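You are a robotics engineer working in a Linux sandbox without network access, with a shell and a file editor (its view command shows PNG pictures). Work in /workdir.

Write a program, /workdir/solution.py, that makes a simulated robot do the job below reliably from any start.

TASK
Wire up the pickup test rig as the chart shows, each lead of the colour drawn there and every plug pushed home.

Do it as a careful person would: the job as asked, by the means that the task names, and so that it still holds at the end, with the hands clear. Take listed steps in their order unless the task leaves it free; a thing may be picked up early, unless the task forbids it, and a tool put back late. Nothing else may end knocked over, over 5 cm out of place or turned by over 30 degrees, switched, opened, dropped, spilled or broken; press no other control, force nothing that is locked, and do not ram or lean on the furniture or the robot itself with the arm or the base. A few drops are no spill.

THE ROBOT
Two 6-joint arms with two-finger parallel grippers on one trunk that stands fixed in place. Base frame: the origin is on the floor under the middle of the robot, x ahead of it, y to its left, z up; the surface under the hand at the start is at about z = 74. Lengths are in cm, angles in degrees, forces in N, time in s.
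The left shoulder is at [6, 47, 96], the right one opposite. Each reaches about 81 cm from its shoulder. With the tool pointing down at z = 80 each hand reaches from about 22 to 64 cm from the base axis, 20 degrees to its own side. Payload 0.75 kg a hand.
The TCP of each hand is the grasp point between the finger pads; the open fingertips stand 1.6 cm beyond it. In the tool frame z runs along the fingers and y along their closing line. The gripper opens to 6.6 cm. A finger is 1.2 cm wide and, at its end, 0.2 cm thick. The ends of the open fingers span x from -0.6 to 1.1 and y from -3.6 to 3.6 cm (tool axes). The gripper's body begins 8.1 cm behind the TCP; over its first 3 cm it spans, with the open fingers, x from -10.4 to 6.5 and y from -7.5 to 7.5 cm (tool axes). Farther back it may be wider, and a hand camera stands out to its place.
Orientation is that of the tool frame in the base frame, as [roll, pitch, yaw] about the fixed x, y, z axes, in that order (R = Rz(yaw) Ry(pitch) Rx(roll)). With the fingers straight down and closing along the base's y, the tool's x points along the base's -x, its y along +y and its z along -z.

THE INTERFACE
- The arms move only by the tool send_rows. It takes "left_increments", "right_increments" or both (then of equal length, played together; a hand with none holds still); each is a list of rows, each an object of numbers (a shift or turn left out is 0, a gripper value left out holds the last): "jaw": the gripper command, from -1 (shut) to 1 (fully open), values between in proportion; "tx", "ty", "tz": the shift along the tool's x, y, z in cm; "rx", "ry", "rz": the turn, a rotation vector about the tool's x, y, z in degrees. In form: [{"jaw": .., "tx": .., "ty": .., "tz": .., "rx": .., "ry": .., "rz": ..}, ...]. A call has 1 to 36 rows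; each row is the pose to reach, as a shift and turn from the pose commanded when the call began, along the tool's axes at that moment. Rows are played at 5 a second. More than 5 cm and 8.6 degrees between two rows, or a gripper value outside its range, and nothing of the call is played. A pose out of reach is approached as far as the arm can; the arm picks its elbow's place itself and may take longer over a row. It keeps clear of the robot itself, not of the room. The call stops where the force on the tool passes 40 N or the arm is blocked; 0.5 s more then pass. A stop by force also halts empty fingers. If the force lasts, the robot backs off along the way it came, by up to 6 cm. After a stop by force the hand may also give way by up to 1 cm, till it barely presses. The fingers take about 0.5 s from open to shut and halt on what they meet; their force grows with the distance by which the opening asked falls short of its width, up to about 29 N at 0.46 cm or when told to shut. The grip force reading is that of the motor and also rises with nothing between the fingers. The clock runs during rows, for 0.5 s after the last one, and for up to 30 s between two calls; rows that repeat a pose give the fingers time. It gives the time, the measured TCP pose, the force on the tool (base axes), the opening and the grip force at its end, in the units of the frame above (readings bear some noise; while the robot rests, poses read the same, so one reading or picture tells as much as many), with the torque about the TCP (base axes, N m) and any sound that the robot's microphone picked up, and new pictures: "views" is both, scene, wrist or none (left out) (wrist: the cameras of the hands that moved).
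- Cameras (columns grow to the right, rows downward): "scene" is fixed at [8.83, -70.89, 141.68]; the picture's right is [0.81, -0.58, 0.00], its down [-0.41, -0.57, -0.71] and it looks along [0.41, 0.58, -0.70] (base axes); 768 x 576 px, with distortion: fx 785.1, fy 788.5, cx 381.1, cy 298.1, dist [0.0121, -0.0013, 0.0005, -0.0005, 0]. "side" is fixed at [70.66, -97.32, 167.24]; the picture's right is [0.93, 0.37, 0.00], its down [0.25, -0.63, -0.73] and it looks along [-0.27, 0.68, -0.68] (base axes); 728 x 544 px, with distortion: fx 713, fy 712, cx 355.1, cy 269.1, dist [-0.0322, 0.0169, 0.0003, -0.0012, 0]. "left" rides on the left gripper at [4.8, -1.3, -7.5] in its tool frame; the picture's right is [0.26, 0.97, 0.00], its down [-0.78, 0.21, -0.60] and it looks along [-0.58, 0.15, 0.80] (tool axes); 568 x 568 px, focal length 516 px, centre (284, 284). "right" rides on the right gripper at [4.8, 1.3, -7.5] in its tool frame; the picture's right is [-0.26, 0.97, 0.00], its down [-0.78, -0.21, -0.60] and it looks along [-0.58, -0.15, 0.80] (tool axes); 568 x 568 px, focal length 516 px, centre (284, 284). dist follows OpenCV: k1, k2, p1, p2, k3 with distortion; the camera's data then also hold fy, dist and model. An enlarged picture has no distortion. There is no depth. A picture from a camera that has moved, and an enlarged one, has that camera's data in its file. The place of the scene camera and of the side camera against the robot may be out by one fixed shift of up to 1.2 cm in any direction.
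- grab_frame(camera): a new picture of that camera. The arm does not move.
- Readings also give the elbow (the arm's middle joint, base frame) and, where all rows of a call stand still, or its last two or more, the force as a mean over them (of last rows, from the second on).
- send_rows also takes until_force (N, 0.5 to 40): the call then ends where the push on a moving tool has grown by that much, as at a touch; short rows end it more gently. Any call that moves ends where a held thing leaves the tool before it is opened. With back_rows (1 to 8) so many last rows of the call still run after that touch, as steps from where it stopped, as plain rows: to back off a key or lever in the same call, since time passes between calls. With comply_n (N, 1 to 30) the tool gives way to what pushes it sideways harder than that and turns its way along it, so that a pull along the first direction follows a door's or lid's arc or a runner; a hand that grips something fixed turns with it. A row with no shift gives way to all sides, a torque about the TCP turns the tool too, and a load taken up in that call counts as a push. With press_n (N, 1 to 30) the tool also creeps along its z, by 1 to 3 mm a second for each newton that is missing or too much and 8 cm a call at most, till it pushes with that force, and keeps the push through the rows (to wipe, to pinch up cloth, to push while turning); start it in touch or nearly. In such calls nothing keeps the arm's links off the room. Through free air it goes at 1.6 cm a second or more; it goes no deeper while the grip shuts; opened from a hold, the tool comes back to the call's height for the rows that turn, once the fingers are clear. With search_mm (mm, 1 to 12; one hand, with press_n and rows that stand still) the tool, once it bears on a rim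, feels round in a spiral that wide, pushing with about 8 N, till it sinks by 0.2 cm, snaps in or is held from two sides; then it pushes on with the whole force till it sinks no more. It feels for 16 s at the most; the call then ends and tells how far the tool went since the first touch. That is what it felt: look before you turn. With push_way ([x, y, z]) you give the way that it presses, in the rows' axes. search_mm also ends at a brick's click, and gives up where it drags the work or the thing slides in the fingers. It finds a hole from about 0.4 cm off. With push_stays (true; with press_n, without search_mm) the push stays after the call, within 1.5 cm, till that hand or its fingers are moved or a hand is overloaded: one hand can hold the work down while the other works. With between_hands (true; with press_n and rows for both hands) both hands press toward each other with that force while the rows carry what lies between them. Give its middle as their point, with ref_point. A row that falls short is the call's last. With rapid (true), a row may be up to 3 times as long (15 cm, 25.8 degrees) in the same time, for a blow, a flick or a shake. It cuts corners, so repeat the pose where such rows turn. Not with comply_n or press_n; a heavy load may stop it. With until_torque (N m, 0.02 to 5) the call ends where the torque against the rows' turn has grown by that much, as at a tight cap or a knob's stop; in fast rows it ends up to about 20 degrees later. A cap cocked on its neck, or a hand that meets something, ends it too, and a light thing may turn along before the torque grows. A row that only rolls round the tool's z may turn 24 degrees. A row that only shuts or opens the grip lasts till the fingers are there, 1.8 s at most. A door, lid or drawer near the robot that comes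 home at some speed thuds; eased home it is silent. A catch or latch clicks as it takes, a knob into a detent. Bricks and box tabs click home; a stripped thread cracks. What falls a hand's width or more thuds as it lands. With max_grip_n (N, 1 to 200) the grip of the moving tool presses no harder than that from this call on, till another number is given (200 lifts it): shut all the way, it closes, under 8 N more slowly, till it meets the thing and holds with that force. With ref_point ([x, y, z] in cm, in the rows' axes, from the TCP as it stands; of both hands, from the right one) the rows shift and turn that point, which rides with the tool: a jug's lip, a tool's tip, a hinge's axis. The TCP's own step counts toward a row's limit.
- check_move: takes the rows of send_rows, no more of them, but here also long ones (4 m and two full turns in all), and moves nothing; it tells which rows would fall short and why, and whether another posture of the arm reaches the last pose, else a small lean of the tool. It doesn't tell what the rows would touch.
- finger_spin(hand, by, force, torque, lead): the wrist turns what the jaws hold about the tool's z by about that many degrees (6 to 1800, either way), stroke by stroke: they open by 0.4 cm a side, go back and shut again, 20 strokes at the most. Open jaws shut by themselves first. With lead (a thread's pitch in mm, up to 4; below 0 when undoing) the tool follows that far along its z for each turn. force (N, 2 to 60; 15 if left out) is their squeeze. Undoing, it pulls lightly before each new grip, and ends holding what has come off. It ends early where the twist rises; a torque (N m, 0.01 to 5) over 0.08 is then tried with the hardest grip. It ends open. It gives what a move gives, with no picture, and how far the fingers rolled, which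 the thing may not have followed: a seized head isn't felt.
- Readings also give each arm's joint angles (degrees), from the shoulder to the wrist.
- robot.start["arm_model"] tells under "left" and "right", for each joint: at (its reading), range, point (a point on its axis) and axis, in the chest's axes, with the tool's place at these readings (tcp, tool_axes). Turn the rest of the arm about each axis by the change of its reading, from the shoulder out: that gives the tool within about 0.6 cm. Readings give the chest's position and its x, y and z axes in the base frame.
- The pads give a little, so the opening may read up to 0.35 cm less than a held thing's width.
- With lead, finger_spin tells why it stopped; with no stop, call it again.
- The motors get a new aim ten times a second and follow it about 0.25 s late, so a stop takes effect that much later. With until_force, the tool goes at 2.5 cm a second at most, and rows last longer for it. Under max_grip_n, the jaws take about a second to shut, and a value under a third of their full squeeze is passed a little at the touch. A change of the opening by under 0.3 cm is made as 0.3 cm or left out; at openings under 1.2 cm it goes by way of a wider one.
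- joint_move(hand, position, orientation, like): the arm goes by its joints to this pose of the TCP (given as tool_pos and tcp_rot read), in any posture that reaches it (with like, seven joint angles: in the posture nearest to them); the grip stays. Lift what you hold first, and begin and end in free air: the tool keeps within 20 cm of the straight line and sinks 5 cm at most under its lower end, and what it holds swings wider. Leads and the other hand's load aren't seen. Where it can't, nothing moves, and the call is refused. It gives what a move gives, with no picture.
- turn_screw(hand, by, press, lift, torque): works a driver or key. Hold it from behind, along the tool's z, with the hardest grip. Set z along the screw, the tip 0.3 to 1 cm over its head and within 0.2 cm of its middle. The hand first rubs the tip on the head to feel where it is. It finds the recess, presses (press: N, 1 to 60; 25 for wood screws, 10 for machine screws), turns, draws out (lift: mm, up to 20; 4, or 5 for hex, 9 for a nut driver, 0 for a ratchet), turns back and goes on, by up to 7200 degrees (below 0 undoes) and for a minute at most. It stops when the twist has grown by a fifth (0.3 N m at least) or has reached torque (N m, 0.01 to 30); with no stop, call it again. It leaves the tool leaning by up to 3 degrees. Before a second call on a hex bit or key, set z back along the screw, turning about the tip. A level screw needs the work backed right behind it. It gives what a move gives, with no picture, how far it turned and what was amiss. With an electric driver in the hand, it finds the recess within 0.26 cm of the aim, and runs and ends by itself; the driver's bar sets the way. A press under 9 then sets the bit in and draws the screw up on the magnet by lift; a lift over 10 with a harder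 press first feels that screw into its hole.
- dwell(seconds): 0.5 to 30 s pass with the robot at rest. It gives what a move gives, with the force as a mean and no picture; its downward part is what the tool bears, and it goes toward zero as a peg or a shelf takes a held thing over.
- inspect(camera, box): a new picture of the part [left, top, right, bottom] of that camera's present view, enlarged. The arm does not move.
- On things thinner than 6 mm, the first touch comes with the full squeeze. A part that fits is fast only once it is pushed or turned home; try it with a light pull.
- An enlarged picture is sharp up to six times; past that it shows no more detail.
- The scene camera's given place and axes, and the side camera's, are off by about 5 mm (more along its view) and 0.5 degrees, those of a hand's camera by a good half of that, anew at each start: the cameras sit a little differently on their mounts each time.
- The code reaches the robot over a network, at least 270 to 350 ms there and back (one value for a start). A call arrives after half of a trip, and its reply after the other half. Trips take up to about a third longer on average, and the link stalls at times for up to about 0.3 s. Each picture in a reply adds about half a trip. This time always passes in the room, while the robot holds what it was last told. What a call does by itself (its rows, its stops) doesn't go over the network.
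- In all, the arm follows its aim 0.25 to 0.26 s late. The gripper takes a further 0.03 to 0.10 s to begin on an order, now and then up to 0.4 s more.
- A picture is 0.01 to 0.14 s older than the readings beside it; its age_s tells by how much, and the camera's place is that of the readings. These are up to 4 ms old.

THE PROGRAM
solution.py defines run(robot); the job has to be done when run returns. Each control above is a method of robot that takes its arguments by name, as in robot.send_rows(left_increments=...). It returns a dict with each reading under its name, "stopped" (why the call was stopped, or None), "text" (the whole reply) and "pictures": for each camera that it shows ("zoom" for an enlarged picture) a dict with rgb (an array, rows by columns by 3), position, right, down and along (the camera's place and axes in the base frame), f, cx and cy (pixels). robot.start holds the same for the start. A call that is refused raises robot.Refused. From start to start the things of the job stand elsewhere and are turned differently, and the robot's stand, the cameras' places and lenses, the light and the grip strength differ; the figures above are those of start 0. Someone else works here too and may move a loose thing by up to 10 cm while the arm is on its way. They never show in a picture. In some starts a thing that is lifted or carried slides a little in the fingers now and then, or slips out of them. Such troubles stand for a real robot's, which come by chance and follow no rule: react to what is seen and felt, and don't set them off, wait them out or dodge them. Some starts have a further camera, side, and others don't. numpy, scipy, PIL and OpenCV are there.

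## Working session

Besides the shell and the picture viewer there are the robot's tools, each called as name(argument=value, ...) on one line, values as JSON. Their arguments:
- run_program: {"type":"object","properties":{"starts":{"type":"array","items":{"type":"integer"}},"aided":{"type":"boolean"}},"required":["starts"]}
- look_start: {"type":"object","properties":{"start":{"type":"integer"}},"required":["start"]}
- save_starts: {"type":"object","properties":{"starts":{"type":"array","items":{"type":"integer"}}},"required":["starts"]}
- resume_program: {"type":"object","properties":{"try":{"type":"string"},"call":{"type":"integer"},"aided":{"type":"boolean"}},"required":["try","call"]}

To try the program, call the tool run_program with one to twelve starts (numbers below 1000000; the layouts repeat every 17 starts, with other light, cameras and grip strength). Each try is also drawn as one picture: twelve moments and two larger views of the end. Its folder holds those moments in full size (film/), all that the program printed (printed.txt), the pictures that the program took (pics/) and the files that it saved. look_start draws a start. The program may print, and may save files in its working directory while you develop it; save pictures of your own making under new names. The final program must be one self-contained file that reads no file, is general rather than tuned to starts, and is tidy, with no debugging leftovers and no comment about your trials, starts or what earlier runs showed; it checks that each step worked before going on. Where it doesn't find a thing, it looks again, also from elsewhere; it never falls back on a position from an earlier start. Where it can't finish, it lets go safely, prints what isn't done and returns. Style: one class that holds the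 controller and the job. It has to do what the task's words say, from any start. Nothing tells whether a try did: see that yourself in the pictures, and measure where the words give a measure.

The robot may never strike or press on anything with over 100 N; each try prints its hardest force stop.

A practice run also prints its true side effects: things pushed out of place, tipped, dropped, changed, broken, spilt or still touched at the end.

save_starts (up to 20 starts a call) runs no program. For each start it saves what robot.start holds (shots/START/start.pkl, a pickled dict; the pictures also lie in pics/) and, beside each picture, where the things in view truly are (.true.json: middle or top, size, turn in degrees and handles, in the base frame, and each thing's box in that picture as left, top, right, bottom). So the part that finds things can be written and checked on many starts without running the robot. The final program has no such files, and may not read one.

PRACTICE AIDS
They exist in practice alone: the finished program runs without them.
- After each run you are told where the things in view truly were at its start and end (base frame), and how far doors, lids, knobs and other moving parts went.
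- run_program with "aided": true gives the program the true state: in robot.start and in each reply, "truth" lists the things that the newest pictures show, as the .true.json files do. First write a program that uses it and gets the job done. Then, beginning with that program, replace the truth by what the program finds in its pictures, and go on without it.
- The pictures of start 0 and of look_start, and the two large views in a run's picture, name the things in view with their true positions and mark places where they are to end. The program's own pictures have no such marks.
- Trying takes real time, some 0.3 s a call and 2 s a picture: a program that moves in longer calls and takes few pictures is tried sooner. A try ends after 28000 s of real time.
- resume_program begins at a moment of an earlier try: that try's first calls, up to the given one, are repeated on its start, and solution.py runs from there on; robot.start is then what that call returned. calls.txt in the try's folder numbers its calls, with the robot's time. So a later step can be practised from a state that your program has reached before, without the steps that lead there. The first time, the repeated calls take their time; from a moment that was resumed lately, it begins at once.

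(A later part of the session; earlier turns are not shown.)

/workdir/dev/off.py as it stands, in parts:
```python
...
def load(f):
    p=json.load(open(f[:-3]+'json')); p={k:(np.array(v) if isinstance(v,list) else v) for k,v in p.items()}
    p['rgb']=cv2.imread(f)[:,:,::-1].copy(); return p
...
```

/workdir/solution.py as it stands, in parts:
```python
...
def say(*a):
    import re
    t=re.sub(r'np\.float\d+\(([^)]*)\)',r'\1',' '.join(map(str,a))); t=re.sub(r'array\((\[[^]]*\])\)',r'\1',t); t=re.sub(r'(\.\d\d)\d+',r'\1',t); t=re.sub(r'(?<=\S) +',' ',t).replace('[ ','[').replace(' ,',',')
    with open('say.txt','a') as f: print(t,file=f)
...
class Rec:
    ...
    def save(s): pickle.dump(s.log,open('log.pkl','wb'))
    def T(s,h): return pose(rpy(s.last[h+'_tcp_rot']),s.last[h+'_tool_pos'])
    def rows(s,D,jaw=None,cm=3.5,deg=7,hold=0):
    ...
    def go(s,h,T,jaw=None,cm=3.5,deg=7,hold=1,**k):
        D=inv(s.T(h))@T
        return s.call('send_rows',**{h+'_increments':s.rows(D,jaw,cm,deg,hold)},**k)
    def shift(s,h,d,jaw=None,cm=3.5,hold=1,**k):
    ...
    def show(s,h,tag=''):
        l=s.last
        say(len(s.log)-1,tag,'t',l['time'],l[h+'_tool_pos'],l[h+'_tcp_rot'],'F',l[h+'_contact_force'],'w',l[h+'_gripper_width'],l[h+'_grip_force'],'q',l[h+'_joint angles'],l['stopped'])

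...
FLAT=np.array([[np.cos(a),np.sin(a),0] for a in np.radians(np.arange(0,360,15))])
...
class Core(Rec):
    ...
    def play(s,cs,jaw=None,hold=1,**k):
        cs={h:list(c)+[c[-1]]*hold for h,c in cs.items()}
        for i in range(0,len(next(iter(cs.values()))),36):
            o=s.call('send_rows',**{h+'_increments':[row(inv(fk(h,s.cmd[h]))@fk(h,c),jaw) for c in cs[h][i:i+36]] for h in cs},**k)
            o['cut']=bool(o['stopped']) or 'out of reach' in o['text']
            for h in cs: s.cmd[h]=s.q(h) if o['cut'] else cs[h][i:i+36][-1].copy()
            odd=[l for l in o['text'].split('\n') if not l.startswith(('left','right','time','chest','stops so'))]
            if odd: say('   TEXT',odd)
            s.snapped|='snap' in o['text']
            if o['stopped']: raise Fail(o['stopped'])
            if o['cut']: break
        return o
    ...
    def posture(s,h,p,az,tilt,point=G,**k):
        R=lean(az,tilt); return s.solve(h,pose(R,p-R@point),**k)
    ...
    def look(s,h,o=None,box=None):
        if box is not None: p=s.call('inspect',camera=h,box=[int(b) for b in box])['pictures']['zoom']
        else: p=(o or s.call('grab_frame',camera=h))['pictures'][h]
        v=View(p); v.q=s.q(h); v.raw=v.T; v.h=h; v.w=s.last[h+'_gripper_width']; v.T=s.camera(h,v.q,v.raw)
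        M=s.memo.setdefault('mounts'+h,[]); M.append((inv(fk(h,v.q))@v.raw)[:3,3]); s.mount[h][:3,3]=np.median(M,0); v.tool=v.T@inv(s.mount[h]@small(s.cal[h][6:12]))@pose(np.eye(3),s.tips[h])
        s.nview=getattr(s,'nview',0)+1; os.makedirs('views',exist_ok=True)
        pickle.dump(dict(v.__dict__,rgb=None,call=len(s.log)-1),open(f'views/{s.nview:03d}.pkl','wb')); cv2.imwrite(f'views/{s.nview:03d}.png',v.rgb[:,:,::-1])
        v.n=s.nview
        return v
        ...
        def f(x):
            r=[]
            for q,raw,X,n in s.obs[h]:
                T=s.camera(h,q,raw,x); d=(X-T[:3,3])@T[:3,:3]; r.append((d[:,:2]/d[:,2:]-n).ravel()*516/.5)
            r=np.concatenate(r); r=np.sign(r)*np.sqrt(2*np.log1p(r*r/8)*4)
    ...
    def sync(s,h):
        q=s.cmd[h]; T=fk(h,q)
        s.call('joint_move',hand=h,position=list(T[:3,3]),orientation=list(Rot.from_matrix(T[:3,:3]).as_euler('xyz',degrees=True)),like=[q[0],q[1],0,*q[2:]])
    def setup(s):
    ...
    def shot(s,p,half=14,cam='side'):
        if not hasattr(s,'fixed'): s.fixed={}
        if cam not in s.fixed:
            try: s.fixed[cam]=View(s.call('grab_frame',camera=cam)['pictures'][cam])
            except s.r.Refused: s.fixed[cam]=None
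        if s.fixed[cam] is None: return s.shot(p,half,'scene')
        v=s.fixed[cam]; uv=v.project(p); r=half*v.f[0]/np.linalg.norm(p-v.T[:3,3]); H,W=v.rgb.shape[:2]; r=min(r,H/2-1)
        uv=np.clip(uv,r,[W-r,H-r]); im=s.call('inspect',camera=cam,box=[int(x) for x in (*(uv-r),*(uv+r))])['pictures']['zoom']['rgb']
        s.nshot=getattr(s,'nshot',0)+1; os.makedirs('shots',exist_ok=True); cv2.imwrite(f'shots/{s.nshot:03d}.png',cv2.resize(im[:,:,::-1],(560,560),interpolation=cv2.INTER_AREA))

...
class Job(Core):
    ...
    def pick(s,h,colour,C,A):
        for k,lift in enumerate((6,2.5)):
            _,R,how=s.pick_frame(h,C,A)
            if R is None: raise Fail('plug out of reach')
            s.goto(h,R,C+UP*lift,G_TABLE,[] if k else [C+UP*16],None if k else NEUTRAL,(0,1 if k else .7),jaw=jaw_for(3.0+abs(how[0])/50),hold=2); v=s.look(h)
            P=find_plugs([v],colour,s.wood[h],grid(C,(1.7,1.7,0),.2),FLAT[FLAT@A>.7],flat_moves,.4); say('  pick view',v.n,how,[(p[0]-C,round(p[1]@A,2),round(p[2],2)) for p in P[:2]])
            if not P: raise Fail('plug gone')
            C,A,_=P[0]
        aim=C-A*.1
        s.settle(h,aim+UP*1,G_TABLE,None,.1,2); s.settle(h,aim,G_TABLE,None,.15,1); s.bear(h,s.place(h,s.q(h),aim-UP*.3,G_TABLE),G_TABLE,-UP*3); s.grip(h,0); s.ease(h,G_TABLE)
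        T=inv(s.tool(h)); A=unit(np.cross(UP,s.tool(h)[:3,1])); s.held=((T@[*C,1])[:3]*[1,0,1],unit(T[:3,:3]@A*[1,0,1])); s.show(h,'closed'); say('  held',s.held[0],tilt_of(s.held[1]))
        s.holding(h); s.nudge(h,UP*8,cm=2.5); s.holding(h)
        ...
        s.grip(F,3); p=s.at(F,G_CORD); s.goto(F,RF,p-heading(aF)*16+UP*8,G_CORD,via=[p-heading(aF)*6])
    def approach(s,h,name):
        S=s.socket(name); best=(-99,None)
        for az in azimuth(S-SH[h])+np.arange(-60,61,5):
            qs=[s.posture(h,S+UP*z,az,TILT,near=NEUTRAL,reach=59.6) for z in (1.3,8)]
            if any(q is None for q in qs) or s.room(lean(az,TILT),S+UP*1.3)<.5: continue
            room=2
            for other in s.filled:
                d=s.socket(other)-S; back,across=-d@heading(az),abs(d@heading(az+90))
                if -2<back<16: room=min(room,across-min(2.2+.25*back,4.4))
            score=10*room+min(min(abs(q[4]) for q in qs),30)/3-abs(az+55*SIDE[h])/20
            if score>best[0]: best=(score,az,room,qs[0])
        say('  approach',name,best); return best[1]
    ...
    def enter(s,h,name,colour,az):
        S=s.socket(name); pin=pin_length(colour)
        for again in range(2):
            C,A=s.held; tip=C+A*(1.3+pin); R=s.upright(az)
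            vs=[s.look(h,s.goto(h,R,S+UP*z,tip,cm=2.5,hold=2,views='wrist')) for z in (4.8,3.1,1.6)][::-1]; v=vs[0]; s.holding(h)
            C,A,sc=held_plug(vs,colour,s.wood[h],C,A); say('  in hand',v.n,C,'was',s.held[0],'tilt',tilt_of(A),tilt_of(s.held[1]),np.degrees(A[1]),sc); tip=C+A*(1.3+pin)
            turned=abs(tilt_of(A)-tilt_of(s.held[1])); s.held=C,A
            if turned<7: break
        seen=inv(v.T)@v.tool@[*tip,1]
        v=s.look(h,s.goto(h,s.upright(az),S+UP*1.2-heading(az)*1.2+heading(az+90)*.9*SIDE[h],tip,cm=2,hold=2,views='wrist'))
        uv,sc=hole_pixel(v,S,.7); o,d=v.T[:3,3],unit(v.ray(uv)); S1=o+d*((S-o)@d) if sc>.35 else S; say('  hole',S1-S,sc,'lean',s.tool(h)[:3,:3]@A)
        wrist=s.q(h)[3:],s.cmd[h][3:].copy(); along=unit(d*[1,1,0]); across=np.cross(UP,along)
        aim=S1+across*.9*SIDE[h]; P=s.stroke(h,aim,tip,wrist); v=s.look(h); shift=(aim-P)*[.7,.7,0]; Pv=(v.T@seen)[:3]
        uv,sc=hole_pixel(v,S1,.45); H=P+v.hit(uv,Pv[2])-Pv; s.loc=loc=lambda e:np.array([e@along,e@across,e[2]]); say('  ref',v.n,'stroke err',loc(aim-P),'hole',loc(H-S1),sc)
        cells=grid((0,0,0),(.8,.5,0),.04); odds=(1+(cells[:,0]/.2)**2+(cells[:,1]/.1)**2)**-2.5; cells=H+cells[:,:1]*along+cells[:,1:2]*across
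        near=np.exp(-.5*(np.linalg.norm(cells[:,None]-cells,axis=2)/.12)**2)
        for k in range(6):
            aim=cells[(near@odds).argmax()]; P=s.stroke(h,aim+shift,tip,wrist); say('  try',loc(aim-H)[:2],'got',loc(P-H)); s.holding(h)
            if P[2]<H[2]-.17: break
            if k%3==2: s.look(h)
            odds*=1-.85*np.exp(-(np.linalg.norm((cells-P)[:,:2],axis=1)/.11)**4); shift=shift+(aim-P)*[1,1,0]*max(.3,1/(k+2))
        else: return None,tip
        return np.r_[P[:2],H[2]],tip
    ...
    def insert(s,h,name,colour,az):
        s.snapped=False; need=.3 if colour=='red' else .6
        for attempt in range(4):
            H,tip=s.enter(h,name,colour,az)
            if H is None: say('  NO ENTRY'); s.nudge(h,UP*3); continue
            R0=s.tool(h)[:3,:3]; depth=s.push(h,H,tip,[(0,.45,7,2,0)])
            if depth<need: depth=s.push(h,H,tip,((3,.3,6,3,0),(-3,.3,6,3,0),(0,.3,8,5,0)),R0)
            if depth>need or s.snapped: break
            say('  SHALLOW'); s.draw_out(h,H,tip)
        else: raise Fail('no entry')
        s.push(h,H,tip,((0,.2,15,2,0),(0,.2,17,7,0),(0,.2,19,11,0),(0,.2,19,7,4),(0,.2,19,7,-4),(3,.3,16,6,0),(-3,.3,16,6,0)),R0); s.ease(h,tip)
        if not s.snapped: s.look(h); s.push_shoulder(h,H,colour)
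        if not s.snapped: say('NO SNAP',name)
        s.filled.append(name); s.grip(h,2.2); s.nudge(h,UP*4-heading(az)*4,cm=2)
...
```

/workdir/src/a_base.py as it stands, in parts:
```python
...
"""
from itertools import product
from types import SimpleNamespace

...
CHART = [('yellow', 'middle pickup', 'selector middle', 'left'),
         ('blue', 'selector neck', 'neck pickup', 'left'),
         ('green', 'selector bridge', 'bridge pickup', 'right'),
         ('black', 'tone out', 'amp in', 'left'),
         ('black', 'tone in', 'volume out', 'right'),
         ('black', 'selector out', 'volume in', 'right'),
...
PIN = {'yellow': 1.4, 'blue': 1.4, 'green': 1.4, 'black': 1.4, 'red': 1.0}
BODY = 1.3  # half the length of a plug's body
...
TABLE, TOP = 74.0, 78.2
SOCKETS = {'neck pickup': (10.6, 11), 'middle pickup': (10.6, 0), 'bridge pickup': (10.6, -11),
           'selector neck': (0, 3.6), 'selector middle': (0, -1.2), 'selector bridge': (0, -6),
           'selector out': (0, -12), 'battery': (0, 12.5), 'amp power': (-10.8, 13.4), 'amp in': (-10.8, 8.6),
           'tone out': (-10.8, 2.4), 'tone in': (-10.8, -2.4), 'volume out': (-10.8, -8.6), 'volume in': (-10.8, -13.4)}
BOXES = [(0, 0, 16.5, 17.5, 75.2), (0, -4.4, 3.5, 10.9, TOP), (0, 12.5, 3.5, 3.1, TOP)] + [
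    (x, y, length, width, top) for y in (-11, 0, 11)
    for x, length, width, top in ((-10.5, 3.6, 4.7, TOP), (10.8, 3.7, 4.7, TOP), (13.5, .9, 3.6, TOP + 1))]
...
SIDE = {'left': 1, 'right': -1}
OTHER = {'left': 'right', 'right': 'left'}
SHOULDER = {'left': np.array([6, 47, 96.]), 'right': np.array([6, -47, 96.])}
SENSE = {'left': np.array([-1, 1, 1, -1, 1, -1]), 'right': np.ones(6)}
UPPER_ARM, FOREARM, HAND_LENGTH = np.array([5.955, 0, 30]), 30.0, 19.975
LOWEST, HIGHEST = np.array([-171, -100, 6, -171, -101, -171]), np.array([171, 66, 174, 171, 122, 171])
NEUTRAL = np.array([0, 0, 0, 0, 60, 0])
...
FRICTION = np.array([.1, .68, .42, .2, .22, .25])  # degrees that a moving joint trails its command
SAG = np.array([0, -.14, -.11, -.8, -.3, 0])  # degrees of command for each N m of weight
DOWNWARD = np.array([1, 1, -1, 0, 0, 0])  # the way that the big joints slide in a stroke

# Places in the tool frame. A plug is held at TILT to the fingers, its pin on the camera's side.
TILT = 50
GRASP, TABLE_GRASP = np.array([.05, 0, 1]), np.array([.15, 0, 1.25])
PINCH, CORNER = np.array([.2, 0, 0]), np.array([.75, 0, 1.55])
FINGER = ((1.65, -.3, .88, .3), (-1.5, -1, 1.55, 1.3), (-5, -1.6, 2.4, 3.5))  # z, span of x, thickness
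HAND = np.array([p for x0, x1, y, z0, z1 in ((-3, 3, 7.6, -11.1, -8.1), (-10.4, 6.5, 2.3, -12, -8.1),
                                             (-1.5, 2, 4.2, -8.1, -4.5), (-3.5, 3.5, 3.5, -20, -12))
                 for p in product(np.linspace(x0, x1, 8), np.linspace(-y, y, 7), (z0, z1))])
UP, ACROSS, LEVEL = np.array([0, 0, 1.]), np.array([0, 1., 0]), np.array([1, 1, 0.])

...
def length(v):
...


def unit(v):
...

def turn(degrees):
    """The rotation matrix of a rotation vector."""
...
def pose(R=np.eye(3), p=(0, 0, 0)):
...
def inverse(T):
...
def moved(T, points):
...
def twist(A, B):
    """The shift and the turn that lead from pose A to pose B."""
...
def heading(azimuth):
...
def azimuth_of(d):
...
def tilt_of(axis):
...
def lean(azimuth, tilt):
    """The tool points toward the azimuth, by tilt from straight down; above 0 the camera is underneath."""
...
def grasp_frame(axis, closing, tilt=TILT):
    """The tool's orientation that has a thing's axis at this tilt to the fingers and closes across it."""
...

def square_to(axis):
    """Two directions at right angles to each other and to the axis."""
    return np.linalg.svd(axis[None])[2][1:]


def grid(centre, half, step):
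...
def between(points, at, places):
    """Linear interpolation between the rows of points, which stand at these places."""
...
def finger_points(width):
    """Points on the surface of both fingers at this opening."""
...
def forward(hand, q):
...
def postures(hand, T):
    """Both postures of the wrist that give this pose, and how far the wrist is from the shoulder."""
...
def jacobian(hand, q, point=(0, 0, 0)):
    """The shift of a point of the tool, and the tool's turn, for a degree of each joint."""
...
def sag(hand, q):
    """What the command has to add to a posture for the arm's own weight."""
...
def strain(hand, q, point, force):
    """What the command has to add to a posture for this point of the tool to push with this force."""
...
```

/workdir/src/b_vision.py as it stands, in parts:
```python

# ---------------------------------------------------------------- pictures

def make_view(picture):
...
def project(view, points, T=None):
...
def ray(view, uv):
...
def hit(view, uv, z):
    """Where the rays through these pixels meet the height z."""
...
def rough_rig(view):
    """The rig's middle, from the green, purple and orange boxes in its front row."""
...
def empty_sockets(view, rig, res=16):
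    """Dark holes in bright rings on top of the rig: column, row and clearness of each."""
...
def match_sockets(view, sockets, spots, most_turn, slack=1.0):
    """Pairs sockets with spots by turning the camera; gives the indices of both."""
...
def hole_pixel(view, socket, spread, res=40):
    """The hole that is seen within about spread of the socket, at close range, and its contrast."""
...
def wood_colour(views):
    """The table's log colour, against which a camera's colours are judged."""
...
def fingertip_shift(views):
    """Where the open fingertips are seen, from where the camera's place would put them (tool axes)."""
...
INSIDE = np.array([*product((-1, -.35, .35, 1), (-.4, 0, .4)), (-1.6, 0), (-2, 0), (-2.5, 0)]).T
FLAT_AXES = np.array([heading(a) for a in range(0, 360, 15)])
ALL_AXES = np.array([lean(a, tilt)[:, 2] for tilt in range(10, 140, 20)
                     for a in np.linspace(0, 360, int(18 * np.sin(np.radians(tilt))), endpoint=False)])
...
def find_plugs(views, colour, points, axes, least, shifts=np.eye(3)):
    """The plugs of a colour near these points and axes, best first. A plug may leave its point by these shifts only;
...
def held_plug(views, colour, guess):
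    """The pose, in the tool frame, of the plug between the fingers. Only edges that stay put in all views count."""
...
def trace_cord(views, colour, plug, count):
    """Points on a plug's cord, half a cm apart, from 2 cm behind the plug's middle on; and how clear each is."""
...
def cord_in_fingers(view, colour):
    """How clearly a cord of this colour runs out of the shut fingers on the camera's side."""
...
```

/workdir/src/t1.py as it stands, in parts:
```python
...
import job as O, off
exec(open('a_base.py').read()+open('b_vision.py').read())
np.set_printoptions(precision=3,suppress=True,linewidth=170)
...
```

```bash
cd /workdir/src; cat > c_class.py <<'E'

# ---------------------------------------------------------------- the controller and the job

class Wiring:
    """Drives both arms and does the job. A step that did not work raises RuntimeError."""

    def __init__(self, robot):
        self.robot, self.reading = robot, {}
        self.arms = {hand: SimpleNamespace(bias=np.zeros(6), way=np.zeros(6), errors=np.zeros(18), tips=np.zeros(3),
                                           sightings=[], wood=None, plug=None) for hand in SIDE}
        self.read(robot.start)
        for hand, arm in self.arms.items():
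            arm.command = arm.q + sag(hand, arm.q)
            arm.mounts = [inverse(forward(hand, arm.q)) @ make_view(robot.start['pictures'][hand]).T]
        self.rig = None
        self.seated = []  # sockets with a plug in them
        self.proud = {}  # of these, the ones whose plug has not snapped in, with the hand and the hole
        self.cord_hand, self.hang = None, 0  # the hand that pinches the cord, and how far the plug hangs below it
        self.tried = []  # places where a hand has taken hold of the present lead
        self.snapped = self.badly_held = False

    # ------------------------------------------------------------ readings

    def call(self, control, **arguments):
        reply = getattr(self.robot, control)(**arguments)
        self.snapped |= 'snap' in reply['text']
        if 'time' in reply:
            self.read(reply)
        return reply

    def read(self, reply):
        """Keeps the readings. The joint angles are made finer by the tool's pose."""
        self.reading = reply
        weights = np.repeat([100, 30], 3)
        for hand, arm in self.arms.items():
            q = np.delete(reply[hand + '_joint angles'], 2)
            R = Rotation.from_euler('xyz', reply[hand + '_tcp_rot'], degrees=True).as_matrix()
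            miss = twist(forward(hand, q), pose(R, reply[hand + '_tool_pos']))
            arm.q = q + np.linalg.lstsq(np.r_[jacobian(hand, q) * weights[:, None], 30 * np.eye(6)],
                                        np.r_[miss * weights, np.zeros(6)], rcond=None)[0]
            arm.width, arm.squeeze = reply[hand + '_gripper_width'], reply[hand + '_grip_force']

    def tool(self, hand, q=None):
        """The true pose of the tool, now or in another posture."""
        arm = self.arms[hand]
        return stand(arm.errors) @ forward(hand, (arm.q if q is None else q) + arm.errors[:6]) @ pose(p=arm.tips)

    def at(self, hand, point=GRASP):
        return moved(self.tool(hand), point)

    def look(self, hand, reply=None):
        """What a hand's camera sees, with the true poses of the camera and the tool."""
        arm = self.arms[hand]
        view = make_view((reply or self.call('grab_frame', camera=hand))['pictures'][hand])
        view.q, view.mount = arm.q, inverse(forward(hand, arm.q)) @ view.T
        view.width, view.wood = arm.width, arm.wood
        arm.mounts.append(view.mount)
        view.T = true_camera(hand, view, arm.errors)
        view.tool = view.T @ inverse(np.median(arm.mounts, 0) @ offset(arm.errors[6:12])) @ pose(p=arm.tips)
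        self.keep(view, hand)  #dev
        return view

    def holds(self, hand):
        return .8 < self.arms[hand].width < 1.5 and self.arms[hand].squeeze > 8

    def pinches(self, hand, colour):
        return self.arms[hand].width < .8 and cord_in_fingers(self.look(hand), colour) > .55

    def check_plug(self, hand):
        if not self.holds(hand):
            raise RuntimeError(f'the {hand} hand holds no plug')

    def check_cord(self, hand, colour):
        if not self.pinches(hand, colour):
            raise RuntimeError(f'the {hand} hand holds no cord')
        self.cord_hand = hand

    # ------------------------------------------------------------ planning

    def socket(self, name):
        return np.r_[self.rig + SOCKETS[name], TOP]

    def sockets(self):
        return np.array([self.socket(name) for name in SOCKETS])

    def clearance(self, points):
        """How far points stay from the rig, its plugs, the chart and the robot's platform. The table may be touched."""
        (x, y), z = (points[:, :2] - self.rig).T, points[:, 2]
        boxes = BOXES + [(*SOCKETS[name], .7, .7, TOP + 4) for name in self.seated]
        gaps = [np.max([abs(x - bx) - dx, abs(y - by) - dy, z - top], 0) for bx, by, dx, dy, top in boxes]
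        chart = np.max([(16 + (z - TABLE) / 2 - x) * .9, abs(y) - 21, z - 102], 0)
        return np.min(gaps + [chart, np.maximum(points[:, 0] - 17.4, z - 83.7), z - TABLE + 1])

    def solve(self, hand, R, p, point=GRASP, near=None, reach=59.8):
        """The posture that brings a point of the tool to p, or None."""
        arm = self.arms[hand]
        qs, stretch = postures(hand, inverse(stand(arm.errors)) @ pose(R, p - R @ (point + arm.tips)))
        qs = [q for q in qs - arm.errors[:6] if (q > LOWEST).all() and (q < HIGHEST).all() and 15 < stretch < reach]
        near = arm.q if near is None else near
        return min(qs, key=lambda q: abs(q - near) @ [0, 0, 0, 1, 1, .5], default=None)

    def place(self, hand, q, p, point):
        """Posture q with its three big joints turned so that a point of the tool is at p."""
        q = q.copy()
        for _ in range(8):
            miss = p - moved(self.tool(hand, q), point)
            if length(miss) < .002:
                break
            J = jacobian(hand, q, point)[:3, :3]
            q[:3] += np.linalg.solve(J.T @ J + 1e-4 * np.eye(3), J.T @ miss).clip(-12, 12)
            q[2] = max(q[2], 24)
        return q

    def within_reach(self, hand, R, p, point=GRASP):
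        """p, drawn toward the shoulder till the hand reaches it."""
        while self.solve(hand, R, p, point, reach=59) is None and length((p - SHOULDER[hand]) * LEVEL) > 50:
            p = p - unit((p - SHOULDER[hand]) * LEVEL) / 2
        return p

    def route(self, hand, goal, point=GRASP, via=(), turned_at=1):
        """Postures up to the goal: a point of the tool goes straight from via to via while the wrist turns evenly."""
        start = q = self.arms[hand].q
        corners = np.array([self.at(hand, point), *via, moved(self.tool(hand, goal), point)])
        marks = np.r_[0, np.cumsum(length(np.diff(corners, axis=0)) + 1e-6)]
        count = int(max(marks[-1] / 1.5, abs(goal - start)[3:].max() / 4 / turned_at, 1))
        path = []
        for part in np.arange(1, count) / count:
            wrist = (start + (goal - start) * min(part / turned_at, 1))[3:]
            q = self.place(hand, np.r_[q[:3], wrist], between(corners, part * marks[-1], marks), point)
            path.append(q)
        return path + [goal]

    def path(self, hand, R, p, point=GRASP, via=(), near=None, turned_at=1):
        goal = self.solve(hand, R, p, point, near)
        if goal is None:
            raise RuntimeError(f'the {hand} hand does not reach that far')
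        return self.route(hand, goal, point, via, turned_at)

    # ------------------------------------------------------------ moving

    def play(self, commands, width=None, hold=1, **options):
        """Sends each hand's joint commands as rows."""
        commands = {hand: [*path] + [path[-1]] * hold for hand, path in commands.items()}
        jaw = {} if width is None else {'jaw': 2 * width / OPEN - 1}
        for start in range(0, len(next(iter(commands.values()))), 36):
            parts = {hand: path[start:start + 36] for hand, path in commands.items()}
            reply = self.call('send_rows', **options, **{
                hand + '_increments': [{**row(hand, self.arms[hand].command, q), **jaw} for q in part]
                for hand, part in parts.items()})
            cut = reply['stopped'] or 'out of reach' in reply['text']
            for hand, part in parts.items():
                self.arms[hand].command = self.arms[hand].q if cut else part[-1]
            if reply['stopped']:
                raise RuntimeError(reply['stopped'])
            if cut:
                break
        return reply

    def steer(self, hand, commands):
        """Plays commands one to a row, with more rows where a step is too long."""
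        rows = []
        for a, b in zip([self.arms[hand].command, *commands], commands):
            rows += list(np.linspace(a, b, int(rows_needed(hand, [a, b], 3.5)[0]) + 2)[1:])
        self.play({hand: rows})

    def travel(self, paths, width=None, pace=3.5, hold=1, **options):
        """Takes the hands along their postures. Commands lead by the sag and the friction; the rest is learned."""
        commands, moving = {}, {}
        for hand, path in paths.items():
            arm = self.arms[hand]
            last, led = arm.q, []
            for q in path:
                moves = abs(q - last) > [.02, .03, .03, .25, .15, .25]
                arm.way, last = np.where(moves, np.sign(q - last), arm.way), np.where(moves, q, last)
                led.append(q + sag(hand, q) + arm.way * FRICTION + arm.bias)
            moving[hand] = last != arm.q
            commands[hand] = np.where(moving[hand], [arm.command, *led], arm.command)
        reply = self.play(paced(commands, pace), width, hold, **options)
        for hand, path in paths.items():
            arm = self.arms[hand]
            if abs(arm.q - path[-1]).max() < 6 and 'out of reach' not in reply['text']:
                rest = arm.command - arm.q - sag(hand, arm.q) - arm.way * FRICTION
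                arm.bias = np.where(moving[hand], rest.clip(-1, 1), arm.bias)
        return reply

    def goto(self, hand, R, p, point=GRASP, via=(), near=None, turned_at=1, **options):
        return self.travel({hand: self.path(hand, R, p, point, via, near, turned_at)}, **options)

    def swing_to(self, hand, goal, **options):
        """Goes by the joints, high above the table."""
        q = self.arms[hand].q
        return self.travel({hand: np.linspace(q, goal, int(abs(goal - q).max() / 4) + 2)[1:]}, **options)

    def shift(self, hand, step, **options):
        goal = self.place(hand, self.arms[hand].q, self.at(hand) + step, GRASP)
        self.travel({hand: self.route(hand, goal)}, **options)

    def settle(self, hand, p, point, tolerance, tries=2):
        for _ in range(tries):
            if length(p - self.at(hand, point)) > tolerance:
                self.travel({hand: [self.place(hand, self.arms[hand].q, p, point)]})

    def grip(self, hand, width):
        self.play({hand: [self.arms[hand].command]}, width, 2)
        return self.arms[hand].width

    def bear(self, hand, q, point=GRASP, force=0 * UP):
        """Takes posture q and pushes there with this force."""
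        arm = self.arms[hand]
        arm.way = np.sign(q - arm.q) * (abs(q - arm.q) > .1)
        command = q + sag(hand, q) + arm.bias + arm.way * FRICTION + strain(hand, q, point, force)
        self.steer(hand, np.linspace(arm.command, command, 4)[1:])

    def ease(self, hand):
        self.bear(hand, self.arms[hand].q)

    def park(self, hand):
        self.swing_to(hand, self.solve(hand, lean(0, 0), np.array([36, 62 * SIDE[hand], 104]), near=NEUTRAL), pace=4.5)

    def let_go(self, hand):
        """Opens, and draws the fingers back the way they point."""
        self.grip(hand, 3)
        if self.cord_hand == hand:
            self.cord_hand = None
        back = -self.tool(hand)[:3, 2]
        self.shift(hand, back * 6)
        self.shift(hand, back * LEVEL * 8 + UP * np.clip(106 - self.at(hand)[2], 0, 20))

    def withdraw(self, hand):
        if abs(self.at(hand)[1]) < 55 or self.at(hand)[2] < 100:
            self.let_go(hand)
            self.park(hand)

    # ------------------------------------------------------------ getting to know the rig and the arms

    def find_rig(self):
        """Finds the rig roughly, in a fixed camera."""
        most = 3
        for camera in [name for name in ('scene', 'side') * 2 if name in self.robot.start['pictures']]:
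            view = make_view(self.call('grab_frame', camera=camera)['pictures'][camera])
            rough = rough_rig(view)
            spots, sockets = empty_sockets(view, rough), np.array([(*rough + p, TOP) for p in SOCKETS.values()])
            known, seen = match_sockets(view, sockets, spots, 3)
            if len(known) > most:
                most, self.rig = len(known), rough + (hit(view, spots[seen, :2], TOP) - sockets[known]).mean(0)[:2]
            say('rig', camera, self.rig, len(known))  #dev
            if most > 7:
                break
        if self.rig is None:
            raise RuntimeError('the rig is not to be seen')

    def view_of(self, hand, aim, distance, swivel, tilts):
        """Looks at the aim, with the first of these tilts that the arm reaches."""
        mount = self.arms[hand].mounts[0]
        for tilt in tilts:
            R = lean(azimuth_of(aim - SHOULDER[hand]) + swivel * SIDE[hand], tilt)
            q = self.solve(hand, R, aim, moved(mount, UP * distance), NEUTRAL, 58.5)
            if q is not None:
                return self.look(hand, self.swing_to(hand, q, width=OPEN, hold=2, views='wrist'))
        return None

    def fit_errors(self, hand):
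        """Fits the errors of the joints, of the camera's mount and of the arm's stand to the sockets seen so far."""
        arm, sockets = self.arms[hand], self.sockets()

        def misses(errors):
            pixels = np.concatenate([project(view, sockets[known], true_camera(hand, view, errors)) - spots
                                     for view, known, spots in arm.sightings]).ravel()
            return np.r_[np.sign(pixels) * np.sqrt(8 * np.log1p(pixels ** 2 / 2)), errors / LIKELY_ERRORS]

        arm.errors = least_squares(misses, arm.errors, method='lm').x

    def calibrate(self, hand):
        """Looks at the empty sockets from many sides, and at the hand's own fingertips."""
        arm, middle, views = self.arms[hand], np.r_[self.rig, TOP], []
        nearer = unit((SHOULDER[hand] - middle) * LEVEL)
        for swivel, tilt in ((0, 0), (-50, -12), (-100, -28), (0, 18), (50, -12), (100, -28), (25, 8), (-25, 8)):
            view = next(filter(None, (self.view_of(hand, middle + nearer * back, 27, swivel, [tilt])
                                      for back in range(2, 15, 3))), None)
            if view:
                views.append(view)
                spots = empty_sockets(view, self.rig)
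                known, seen = match_sockets(view, self.sockets(), spots, 9 if len(arm.sightings) < 3 else 4)
                say('  learn', hand, view.n, len(known))  #dev
                if len(known) > 3:
                    arm.sightings.append((view, known, spots[seen, :2]))
                    self.fit_errors(hand)
            if len(arm.sightings) == 6:
                break
        if len(arm.sightings) < 4:
            raise RuntimeError(f'the {hand} camera does not find the sockets')
        beside = np.r_[self.rig + (0, 27 * SIDE[hand]), TABLE]
        views = [self.view_of(hand, beside + (dx, 0, 0), 34, 0, STEEP) for dx in (-6, 6)] + views
        arm.wood, arm.tips = wood_colour(views[:2]), fingertip_shift(views)
        say('tips', hand, arm.tips, 'errors', arm.errors)  #dev

    def prepare(self):
        for hand, arm in self.arms.items():
            self.park(hand)
            T = forward(hand, arm.command)
            self.call('joint_move', hand=hand, position=T[:3, 3].tolist(), like=np.insert(arm.command, 2, 0).tolist(),
                      orientation=Rotation.from_matrix(T[:3, :3]).as_euler('xyz', degrees=True).tolist())
        self.find_rig()
        for hand, arm in self.arms.items():
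            self.calibrate(hand)
            if hand == 'left':
                self.rig = self.rig - arm.errors[15:17]
                arm.errors[15:17] = 0
                self.fit_errors(hand)
            self.park(hand)
        say('rig', self.rig)  #dev

    # ------------------------------------------------------------ picking a lead up

    def search_table(self, hand, colour, out):
        """The plugs that lie on the table on this hand's side."""
        self.withdraw(OTHER[hand]) if self.at(OTHER[hand])[1] * SIDE[hand] > self.rig[1] * SIDE[hand] else None
        aims = [np.r_[self.rig + (dx, out * SIDE[hand]), TABLE] for dx in (-13, 0, 13)]
        views = list(filter(None, (self.view_of(hand, aim, 34, 0, STEEP) for aim in aims)))
        points = grid(np.r_[self.rig + (2, 33 * SIDE[hand]), TABLE + .6], (29, 15, 0), .3)
        return views, find_plugs(views, colour, points[points[:, 0] > 20.5], FLAT_AXES, .5, FLAT) if views else []

    def views_round(self, middle):
        """Both hands in turn look down on a part of the rig."""
        views = []
        for hand in SIDE:
            self.withdraw(OTHER[hand])
            aims = [middle + (dx, dy * SIDE[hand], 0) for dx, dy in ((-9, 10), (9, 10), (7, -3), (-7, -3))]
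            views += filter(None, (self.view_of(hand, aim, 34, 0, STEEP) for aim in aims))
        self.withdraw(hand)
        return views

    def search_rig(self, colour, middle):
        """The loose plugs on the rig or beside it, however they lie."""
        views, points = self.views_round(middle), grid(np.r_[middle[:2], TABLE + 5], (22, 22, 4.4), .4)
        for name in self.seated:
            points = points[length((points - self.socket(name)) * [1, 1, .3]) > 1.2]
        return views, find_plugs(views, colour, points, ALL_AXES, .42)

    def best_hold(self, hand, p, axis, point, tilts, skews=(0,)):
        """The best way for a hand to come down on a thing along this axis: its cost and the tool's orientation.
        The hand may come askew to a plug, since the shutting fingers turn it."""
        ways = []
        for skew, roll, tilt in product(skews, range(0, 360, 5), tilts):
            along = turn(UP * skew) @ axis
            closing = turn(along * roll) @ unit(np.cross(along, UP) + 1e-6)
            if abs(closing[2]) < .35:
                cost = abs(skew) / 10 + abs(closing[2]) * 16 + abs(tilt - tilts[0]) / 10
                ways.append((cost, grasp_frame(along, closing, tilt)))
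        for cost, R in sorted(ways, key=lambda way: way[0]):
            T = pose(R, p - R @ point)
            if (self.clearance(moved(T, HAND)) > .8 and self.clearance(moved(T, finger_points(2.2)) + UP * .65) > 0
                    and all(self.solve(hand, R, p + UP * z, point, reach=59.3) is not None for z in (0, 6))):
                return cost, R
        return np.inf, None

    def plug_hold(self, hand, plug):
        return self.best_hold(hand, plug.middle, plug.axis, TABLE_GRASP, [TILT], range(-35, 36, 5))

    def opening_for(self, view, plug, closing):
        """How wide to open, and how far to go aside, so that the fingers take this plug but no neighbour."""
        faces, points = {-1: 1.7, 1: 1.7}, grid(plug.middle, (4, 4, 0), .25)
        for other in [other for colour in PIN for other in find_plugs([view], colour, points, FLAT_AXES, .45, FLAT)]:
            gap = (other.middle - plug.middle) @ closing
            if abs(gap) > .8 and abs((other.middle - plug.middle) @ plug.axis) < 2.5:
                faces[np.sign(gap)] = min(faces[np.sign(gap)], max(.6, abs(gap) / 2 - .1))
        return faces[1] + faces[-1], closing * (faces[1] - faces[-1]) / 2

    def close_on(self, hand, aim, point):
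        """Comes down till the fingertips bear lightly on what the thing lies on, and shuts them."""
        self.settle(hand, aim + UP, point, .1)
        self.settle(hand, aim, point, .15, 1)
        self.bear(hand, self.place(hand, self.arms[hand].q, aim - UP * .3, point), point, -3 * UP)
        self.grip(hand, 0)
        self.ease(hand)

    def note_plug(self, hand, middle):
        """Keeps where the plug is in the fingers, till it has been looked at there."""
        self.check_plug(hand)
        middle = moved(inverse(self.tool(hand)), middle) * [1, 0, 1]
        self.arms[hand].plug, self.badly_held = SimpleNamespace(middle=middle, axis=turn(ACROSS * TILT) @ UP), False

    def pick_plug(self, hand, colour, plug):
        width, aside = 3.4, 0
        for lift in (6, 2.5):
            R = self.plug_hold(hand, plug)[1]
            if R is None:
                raise RuntimeError('the plug lies out of reach')
            way = dict(via=[plug.middle + UP * 16], near=NEUTRAL, turned_at=.7) if lift == 6 else {}
            view = self.look(hand, self.goto(hand, R, plug.middle + aside + UP * lift, TABLE_GRASP, **way,
                                             width=width, hold=2, views='wrist'))
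            axes = [turn(UP * angle) @ plug.axis for angle in range(-45, 46, 15)]
            found = find_plugs([view], colour, grid(plug.middle, (1.7, 1.7, 0), .2), axes, .4, FLAT)
            say('  pick view', view.n, [(p.middle - plug.middle, round(p.score, 2)) for p in found])  #dev
            if not found:
                raise RuntimeError('the plug is no longer there')
            plug = max(found, key=lambda other: other.score - .2 * length(other.middle - plug.middle))
            if lift == 6:
                width, aside = self.opening_for(view, plug, unit(R[:, 1] * LEVEL))
        self.close_on(hand, plug.middle + aside - plug.axis * .1, TABLE_GRASP)
        say('  closed', self.arms[hand].width, 'opening', width, 'at', self.at(hand, TABLE_GRASP) - plug.middle)  #dev
        self.note_plug(hand, plug.middle)
        self.shift(hand, UP * (TOP + 9 - plug.middle[2]), pace=2.5)
        self.check_plug(hand)

    def pick_cord(self, hand, colour, R, p, point, hang):
        self.goto(hand, R, p + UP * 3, point, [p + UP * 16], NEUTRAL, .7, width=2)
        self.close_on(hand, p, point)
        self.shift(hand, UP * (TOP + 6 + hang - p[2]), pace=2)
        self.hang = hang
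        self.goto(hand, cord_frame(hand), self.within_reach(hand, cord_frame(hand), self.at(hand, PINCH), PINCH), PINCH)
        self.check_cord(hand, colour)

    def options(self, lead, hands, views, plugs):
        """The ways to pick the lead up, each as its cost, the place that it takes hold of, and the step itself."""
        for plug in plugs:
            crowd = sum(2 * max(0, 2.6 - length(plug.middle - other.middle)) for other in plugs if other is not plug)
            cord, clear = trace_cord(views, lead.colour, plug, 19)
            for hand in hands:
                if hand == lead.worker or len(self.free(lead)) == 2:
                    cost = self.plug_hold(hand, plug)[0] + crowd + 2 * (hand != lead.worker)
                    yield cost - 15 * plug.score, plug.middle, partial(self.pick_plug, hand, lead.colour, plug)
                for k in range(13, 18) if hand == lead.worker else range(8, 14):
                    point = np.array([.3, 0, 1.55 - np.clip(self.clearance(cord[k:k + 1]), .2, 1)])
                    point[2] = max(point[2], 1.55 - (cord[k, 2] - TABLE))
                    cost, R = self.best_hold(hand, cord[k], unit(cord[k - 1] - cord[k + 1]), point, (90, 70, 110, 50))
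                    cost += 16 - 6 * clear[:k + 2].mean() - 4 * clear[k - 1:k + 2].mean() + 3 * (hand == lead.worker)
                    yield (cost - 15 * plug.score, cord[k],
                           partial(self.pick_cord, hand, lead.colour, R, cord[k], point, 2 + k / 2))

    def fetch(self, lead):
        """Looks for a loose plug of the lead, and picks it up or else its cord."""
        done = [self.socket(name) for name in lead.sockets if name in self.seated]
        on_rig = (list(SIDE), partial(self.search_rig, lead.colour, done[0] if done else np.r_[self.rig, TOP]))
        on_table = [([hand], partial(self.search_table, hand, lead.colour, out))
                    for hand in (lead.side, OTHER[lead.side]) for out in (27, 38)]
        searches = [on_rig] if done else [on_rig] + on_table if lead.carried else on_table[:2] + [on_rig] + on_table[2:]
        for hands, search in searches:
            views, plugs = search()
            say('  found', hands, [v.n for v in views], [(p.middle, p.axis, round(p.score, 2)) for p in plugs])  #dev
            options = [(cost + 4 * sum(length(p - earlier) < 1.2 for earlier in self.tried), p, step)
                       for cost, p, step in self.options(lead, hands, views, plugs) if cost < np.inf]
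            if options:
                _, p, step = min(options, key=lambda option: option[0])
                say('  option', round(_, 1), p, step.func.__name__, step.args[0])  #dev
                self.tried.append(p)
                return step()
        raise RuntimeError(f'no loose {lead.colour} plug is within reach')

    # ------------------------------------------------------------ from hand to hand

    def hanging_plug(self, hand, colour, guess, spread):
        """Looks from two sides for the plug that hangs within about spread of the guess."""
        azimuths = [-42 * SIDE[hand], -78 * SIDE[hand]]
        for again in range(3):
            views = []
            for azimuth in azimuths[::(-1) ** again]:
                R = lean(azimuth, TILT)
                p = self.within_reach(hand, R, guess - heading(azimuth) * (4 + 1.35 * spread + again))
                views.append(self.look(hand, self.goto(hand, R, p, width=OPEN, hold=3 + 6 * again, views='wrist')))
            points = grid(guess, np.add([spread + 1, spread + 1, spread], again), .3)
            axes = [-UP] + [lean(azimuth, 30)[:, 2] for azimuth in range(0, 360, 60) if again]
            plugs = find_plugs(views, colour, points[points[:, 2] > TOP + 3], axes, .45)
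            say('  hanging', [v.n for v in views], [(p.middle - guess, p.axis, round(p.score, 2)) for p in plugs])  #dev
            if plugs:
                return plugs[0], views
        raise RuntimeError(f'no {colour} plug hangs there')

    def take_plug(self, hand, colour, guess, spread):
        plug, _ = self.hanging_plug(hand, colour, guess, spread)
        if spread > 3:
            plug, _ = self.hanging_plug(hand, colour, plug.middle, 3)
        R, aim = grasp_frame(plug.axis, heading(FACING[hand] + 90)), plug.middle - plug.axis * .1
        self.goto(hand, R, aim - heading(FACING[hand]) * 3.5, width=3.6)
        self.goto(hand, R, aim, pace=1.5)
        self.settle(hand, aim, GRASP, .15)
        self.grip(hand, 0)
        self.note_plug(hand, plug.middle)

    def pinch_cord(self, hand, colour, guess, spread, hang):
        """Pinches the cord this far above the plug."""
        plug, views = self.hanging_plug(hand, colour, guess, spread)
        cord, _ = trace_cord(views, colour, plug, int(2 * hang) - 2)
        say('  cord', cord[-2] - plug.middle, _.mean(), unit(cord[-3] - cord[-1]))  #dev
        R = cord_frame(hand)
        down = unit(cord[-4] - cord[-1]) @ R
        R = R @ turn(UP * np.clip(azimuth_of(down + [.5, 0, 0]), -50, 50))
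        self.goto(hand, R, cord[-2] - heading(FACING[hand]) * 4, PINCH, width=OPEN if spread > 3 else 3.6)
        self.goto(hand, R, cord[-2], PINCH, pace=2)
        self.grip(hand, 0)
        self.hang = hang

    def lift_lead(self, hand):
        """Lifts the lead by its plug till it hangs free. Gives about where its other plug is."""
        p, top = self.at(hand), np.array([self.rig[0] - 7, 5 * SIDE[hand], 121])
        via = [(*p[:2], max(p[2], 100)), (min(p[0], self.rig[0] + 6), p[1], max(p[2], 117))]
        self.goto(hand, lean(FACING[hand], TILT), top, via=via)
        self.check_plug(hand)
        return top + heading(FACING[hand]) * 4 - UP * 22

    def hand_cord(self, lead):
        """The worker lifts the lead by one plug, and the helper pinches the cord above the other one."""
        helper, back = OTHER[lead.worker], -heading(FACING[OTHER[lead.worker]])
        self.pinch_cord(helper, lead.colour, self.lift_lead(lead.worker), 6, 7.5)
        p = self.at(helper, PINCH)
        self.goto(helper, cord_frame(helper), p + back * 7 + UP * 8, PINCH, [p + back * 6], hold=2)
        self.check_cord(helper, lead.colour)

    def meeting_place(self, lead):
        """Where the helper can pinch the cord with a plug hanging free below it."""
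        done = [self.socket(name) + (-7, 0, 20) for name in lead.sockets if name in self.seated]
        helper = OTHER[lead.worker]
        p = done[0] if done else np.array([self.rig[0] - 7, 0, 118])
        return self.within_reach(helper, cord_frame(helper), p, PINCH)

    def take_from_helper(self, lead):
        """The worker takes the plug that hangs below the helper's fingers, and the helper lets go."""
        helper = OTHER[lead.worker]
        p = self.meeting_place(lead) + UP * min(self.hang - 7.5, 0)
        self.goto(helper, cord_frame(helper), p, PINCH)
        self.check_cord(helper, lead.colour)
        self.take_plug(lead.worker, lead.colour, p - UP * self.hang + heading(FACING[helper]) * .5, 3)
        self.let_go(helper)

    def pass_to_helper(self, lead):
        """The helper pinches the cord near the plug that the worker has, and the worker lets go."""
        worker, helper = lead.worker, OTHER[lead.worker]
        p = self.meeting_place(lead) - UP * 7.5
        if self.holds(worker):
            self.goto(worker, self.upright(worker, FACING[worker]), p, self.arms[worker].plug.middle)
        else:
            self.goto(worker, cord_frame(worker), p + UP * self.hang, PINCH)
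        self.pinch_cord(helper, lead.colour, p, 3, 5.5)
        self.let_go(worker)
        self.check_cord(helper, lead.colour)

    def let_down(self, hand):
        """Lets go of this hand's plug about where it will hang from the other hand."""
        keeper = OTHER[hand]
        R = cord_frame(keeper) if self.cord_hand else lean(FACING[keeper], TILT)
        paths = {keeper: self.path(keeper, R, np.array([self.rig[0] - 7, 5 * SIDE[keeper], 119]),
                                   via=[self.at(keeper) + (0, 6 * SIDE[keeper], 6)]),
                 hand: self.path(hand, lean(FACING[hand], TILT), np.array([self.rig[0] - 7, 6 * SIDE[hand], 102]),
                                 via=[self.at(hand) + (0, 5 * SIDE[hand], 1)])}
        self.travel(paths, pace=2.5)
        self.let_go(hand)

    # ------------------------------------------------------------ plugging in

    def upright(self, hand, azimuth):
        """The tool's orientation that has the held plug point straight down."""
        return lean(azimuth, tilt_of(self.arms[hand].plug.axis))

    def approach(self, hand, name):
        """The best azimuth to come from: clear of the other plugs and the robot, with the wrist bent."""
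        socket, scores = self.socket(name), {}
        others = np.reshape([self.socket(other) - socket for other in self.seated if other != name], (-1, 3))
        for azimuth in azimuth_of(socket - SHOULDER[hand]) + np.arange(-60, 61, 5):
            R = lean(azimuth, TILT)
            qs = [self.solve(hand, R, socket + UP * z, near=NEUTRAL, reach=59.6) for z in (BODY, 8)]
            if all(q is not None for q in qs):
                back, aside = -others @ heading(azimuth), abs(others @ heading(azimuth + 90))
                room = (aside - np.minimum(2.2 + back / 4, 4.4))[abs(back - 7) < 9].min(initial=2)
                body = moved(pose(R, socket + UP * BODY - R @ GRASP), HAND)
                free = sum(min(self.clearance(body - (x, 0, 0)), 1) for x in (0, 2.5))
                bend = min(30, *(abs(q[4]) for q in qs))
                scores[azimuth] = 10 * room + 6 * free + bend / 3 - abs(azimuth + 55 * SIDE[hand]) / 20
        if not scores:
            raise RuntimeError(f'the {hand} hand does not reach {name}')
        say('  approach', name, max(scores, key=scores.get), max(scores.values()))  #dev
        return max(scores, key=scores.get)

    def find_tip(self, hand, colour, socket, azimuth):
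        """Lowers the plug toward the socket and sees how it sits in the fingers. Gives its tip in the tool frame."""
        arm = self.arms[hand]
        for _ in range(2):
            before, R = arm.plug, self.upright(hand, azimuth)
            tip = before.middle + before.axis * (BODY + PIN[colour])
            views = [self.look(hand, self.goto(hand, R, socket + UP * z, tip, pace=2.5, hold=2, views='wrist'))
                     for z in (4.8, 3.1, 1.6)]
            self.check_plug(hand)
            arm.plug = held_plug(views[::-1], colour, before)
            say('  in hand', views[-1].n, arm.plug.middle, 'was', before.middle, 'tilt', tilt_of(arm.plug.axis), tilt_of(before.axis), arm.plug.score)  #dev
            if abs(tilt_of(arm.plug.axis) - TILT) > 13:
                self.badly_held = True
                raise RuntimeError('the plug has turned in the fingers')
            if abs(tilt_of(arm.plug.axis) - tilt_of(before.axis)) < 7:
                break
        return arm.plug.middle + arm.plug.axis * (BODY + PIN[colour])

    def stroke(self, hand, p, tip, wrist, touch=True):
        """Goes up and comes down on p with the wrist still. The three big joints slide all the way, so that their
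        friction is known and the tip lands where it should. Gives where it got to."""
        arm = self.arms[hand]
        q = self.place(hand, np.r_[arm.q[:3], wrist.q], p, tip)
        above = self.place(hand, q, p + UP * 1.2, tip)
        run_up = above - DOWNWARD * [.9, 2.4, 2.2, 0, 0, 0]
        path = [above + (above - q) * .7, run_up, run_up, *np.linspace(run_up, above, 4)[1:],
                *np.linspace(above, q, 4)[1:]]
        if touch:
            path += list(np.linspace(q, self.place(hand, q, p - UP * .35, tip) + strain(hand, q, tip, -4 * UP), 5)[1:])
        path = path + np.r_[(sag(hand, q) + arm.bias + DOWNWARD * FRICTION)[:3], wrist.command - wrist.q]
        self.steer(hand, [(arm.command + path[0] + (above - q) * .7) / 2, *path])
        arm.way[:3] = DOWNWARD[:3]
        if not touch:
            arm.bias[:3] += (q - arm.q)[:3].clip(-1, 1)
        return self.at(hand, tip)

    def find_hole(self, hand, socket, tip, azimuth):
        """Sets the tip down beside the hole, sees the way from there, and feels for the hole. Gives it, or None."""
        arm, aside = self.arms[hand], heading(azimuth + 90) * .9 * SIDE[hand]
        lookout = socket + UP * 1.3 - heading(azimuth) * 1.2 + aside
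        self.goto(hand, self.upright(hand, azimuth), lookout + UP * .5, tip, pace=2)
        wrist = SimpleNamespace(q=arm.q[3:], command=arm.command[3:])
        p = self.stroke(hand, lookout, tip, wrist, False)
        view = self.look(hand)
        uv, contrast = hole_pixel(view, socket, .7)
        eye, sight = view.T[:3, 3], ray(view, uv)
        hole = eye + sight * ((socket - eye) @ sight) if contrast > .35 else socket
        along = unit(sight * LEVEL)
        across = np.cross(UP, along)
        self.loc = loc = lambda e: np.array([e @ along, e @ across, e[2]])  #dev
        say('  dry', view.n, loc(p - lookout), 'hole', loc(hole - socket), contrast, 'q', arm.q, 'bias', arm.bias)  #dev
        for _ in range(3):
            aim = hole + across * .9 * SIDE[hand]
            p = self.stroke(hand, aim, tip, wrist)
            if p[2] > aim[2] - .3:
                break
            hole = np.r_[hole[:2], p[2]]
        view = self.look(hand)
        seen_tip = moved(view.tool, tip)
        say('  ref', view.n, 'stroke err', loc(p - aim), 'hole', loc(p + hit(view, hole_pixel(view, hole, .45)[0], seen_tip[2]) - seen_tip - socket))  #dev
        hole, drift = p + hit(view, hole_pixel(view, hole, .45)[0], seen_tip[2]) - seen_tip, (aim - p) * LEVEL * .7
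        if abs(hole[2] - socket[2]) > .8:
            return None
        cells = grid((0, 0, 0), (.8, .5, 0), .04)
        odds = (1 + (cells[:, 0] / .2) ** 2 + (cells[:, 1] / .1) ** 2) ** -2.5
        cells = hole + cells @ [along, across, UP]
        near = np.exp(-.5 * (length(cells[:, None] - cells) / .12) ** 2)
        for k in range(6):
            aim = cells[(near @ odds).argmax()]
            p = self.stroke(hand, aim + drift, tip, wrist)
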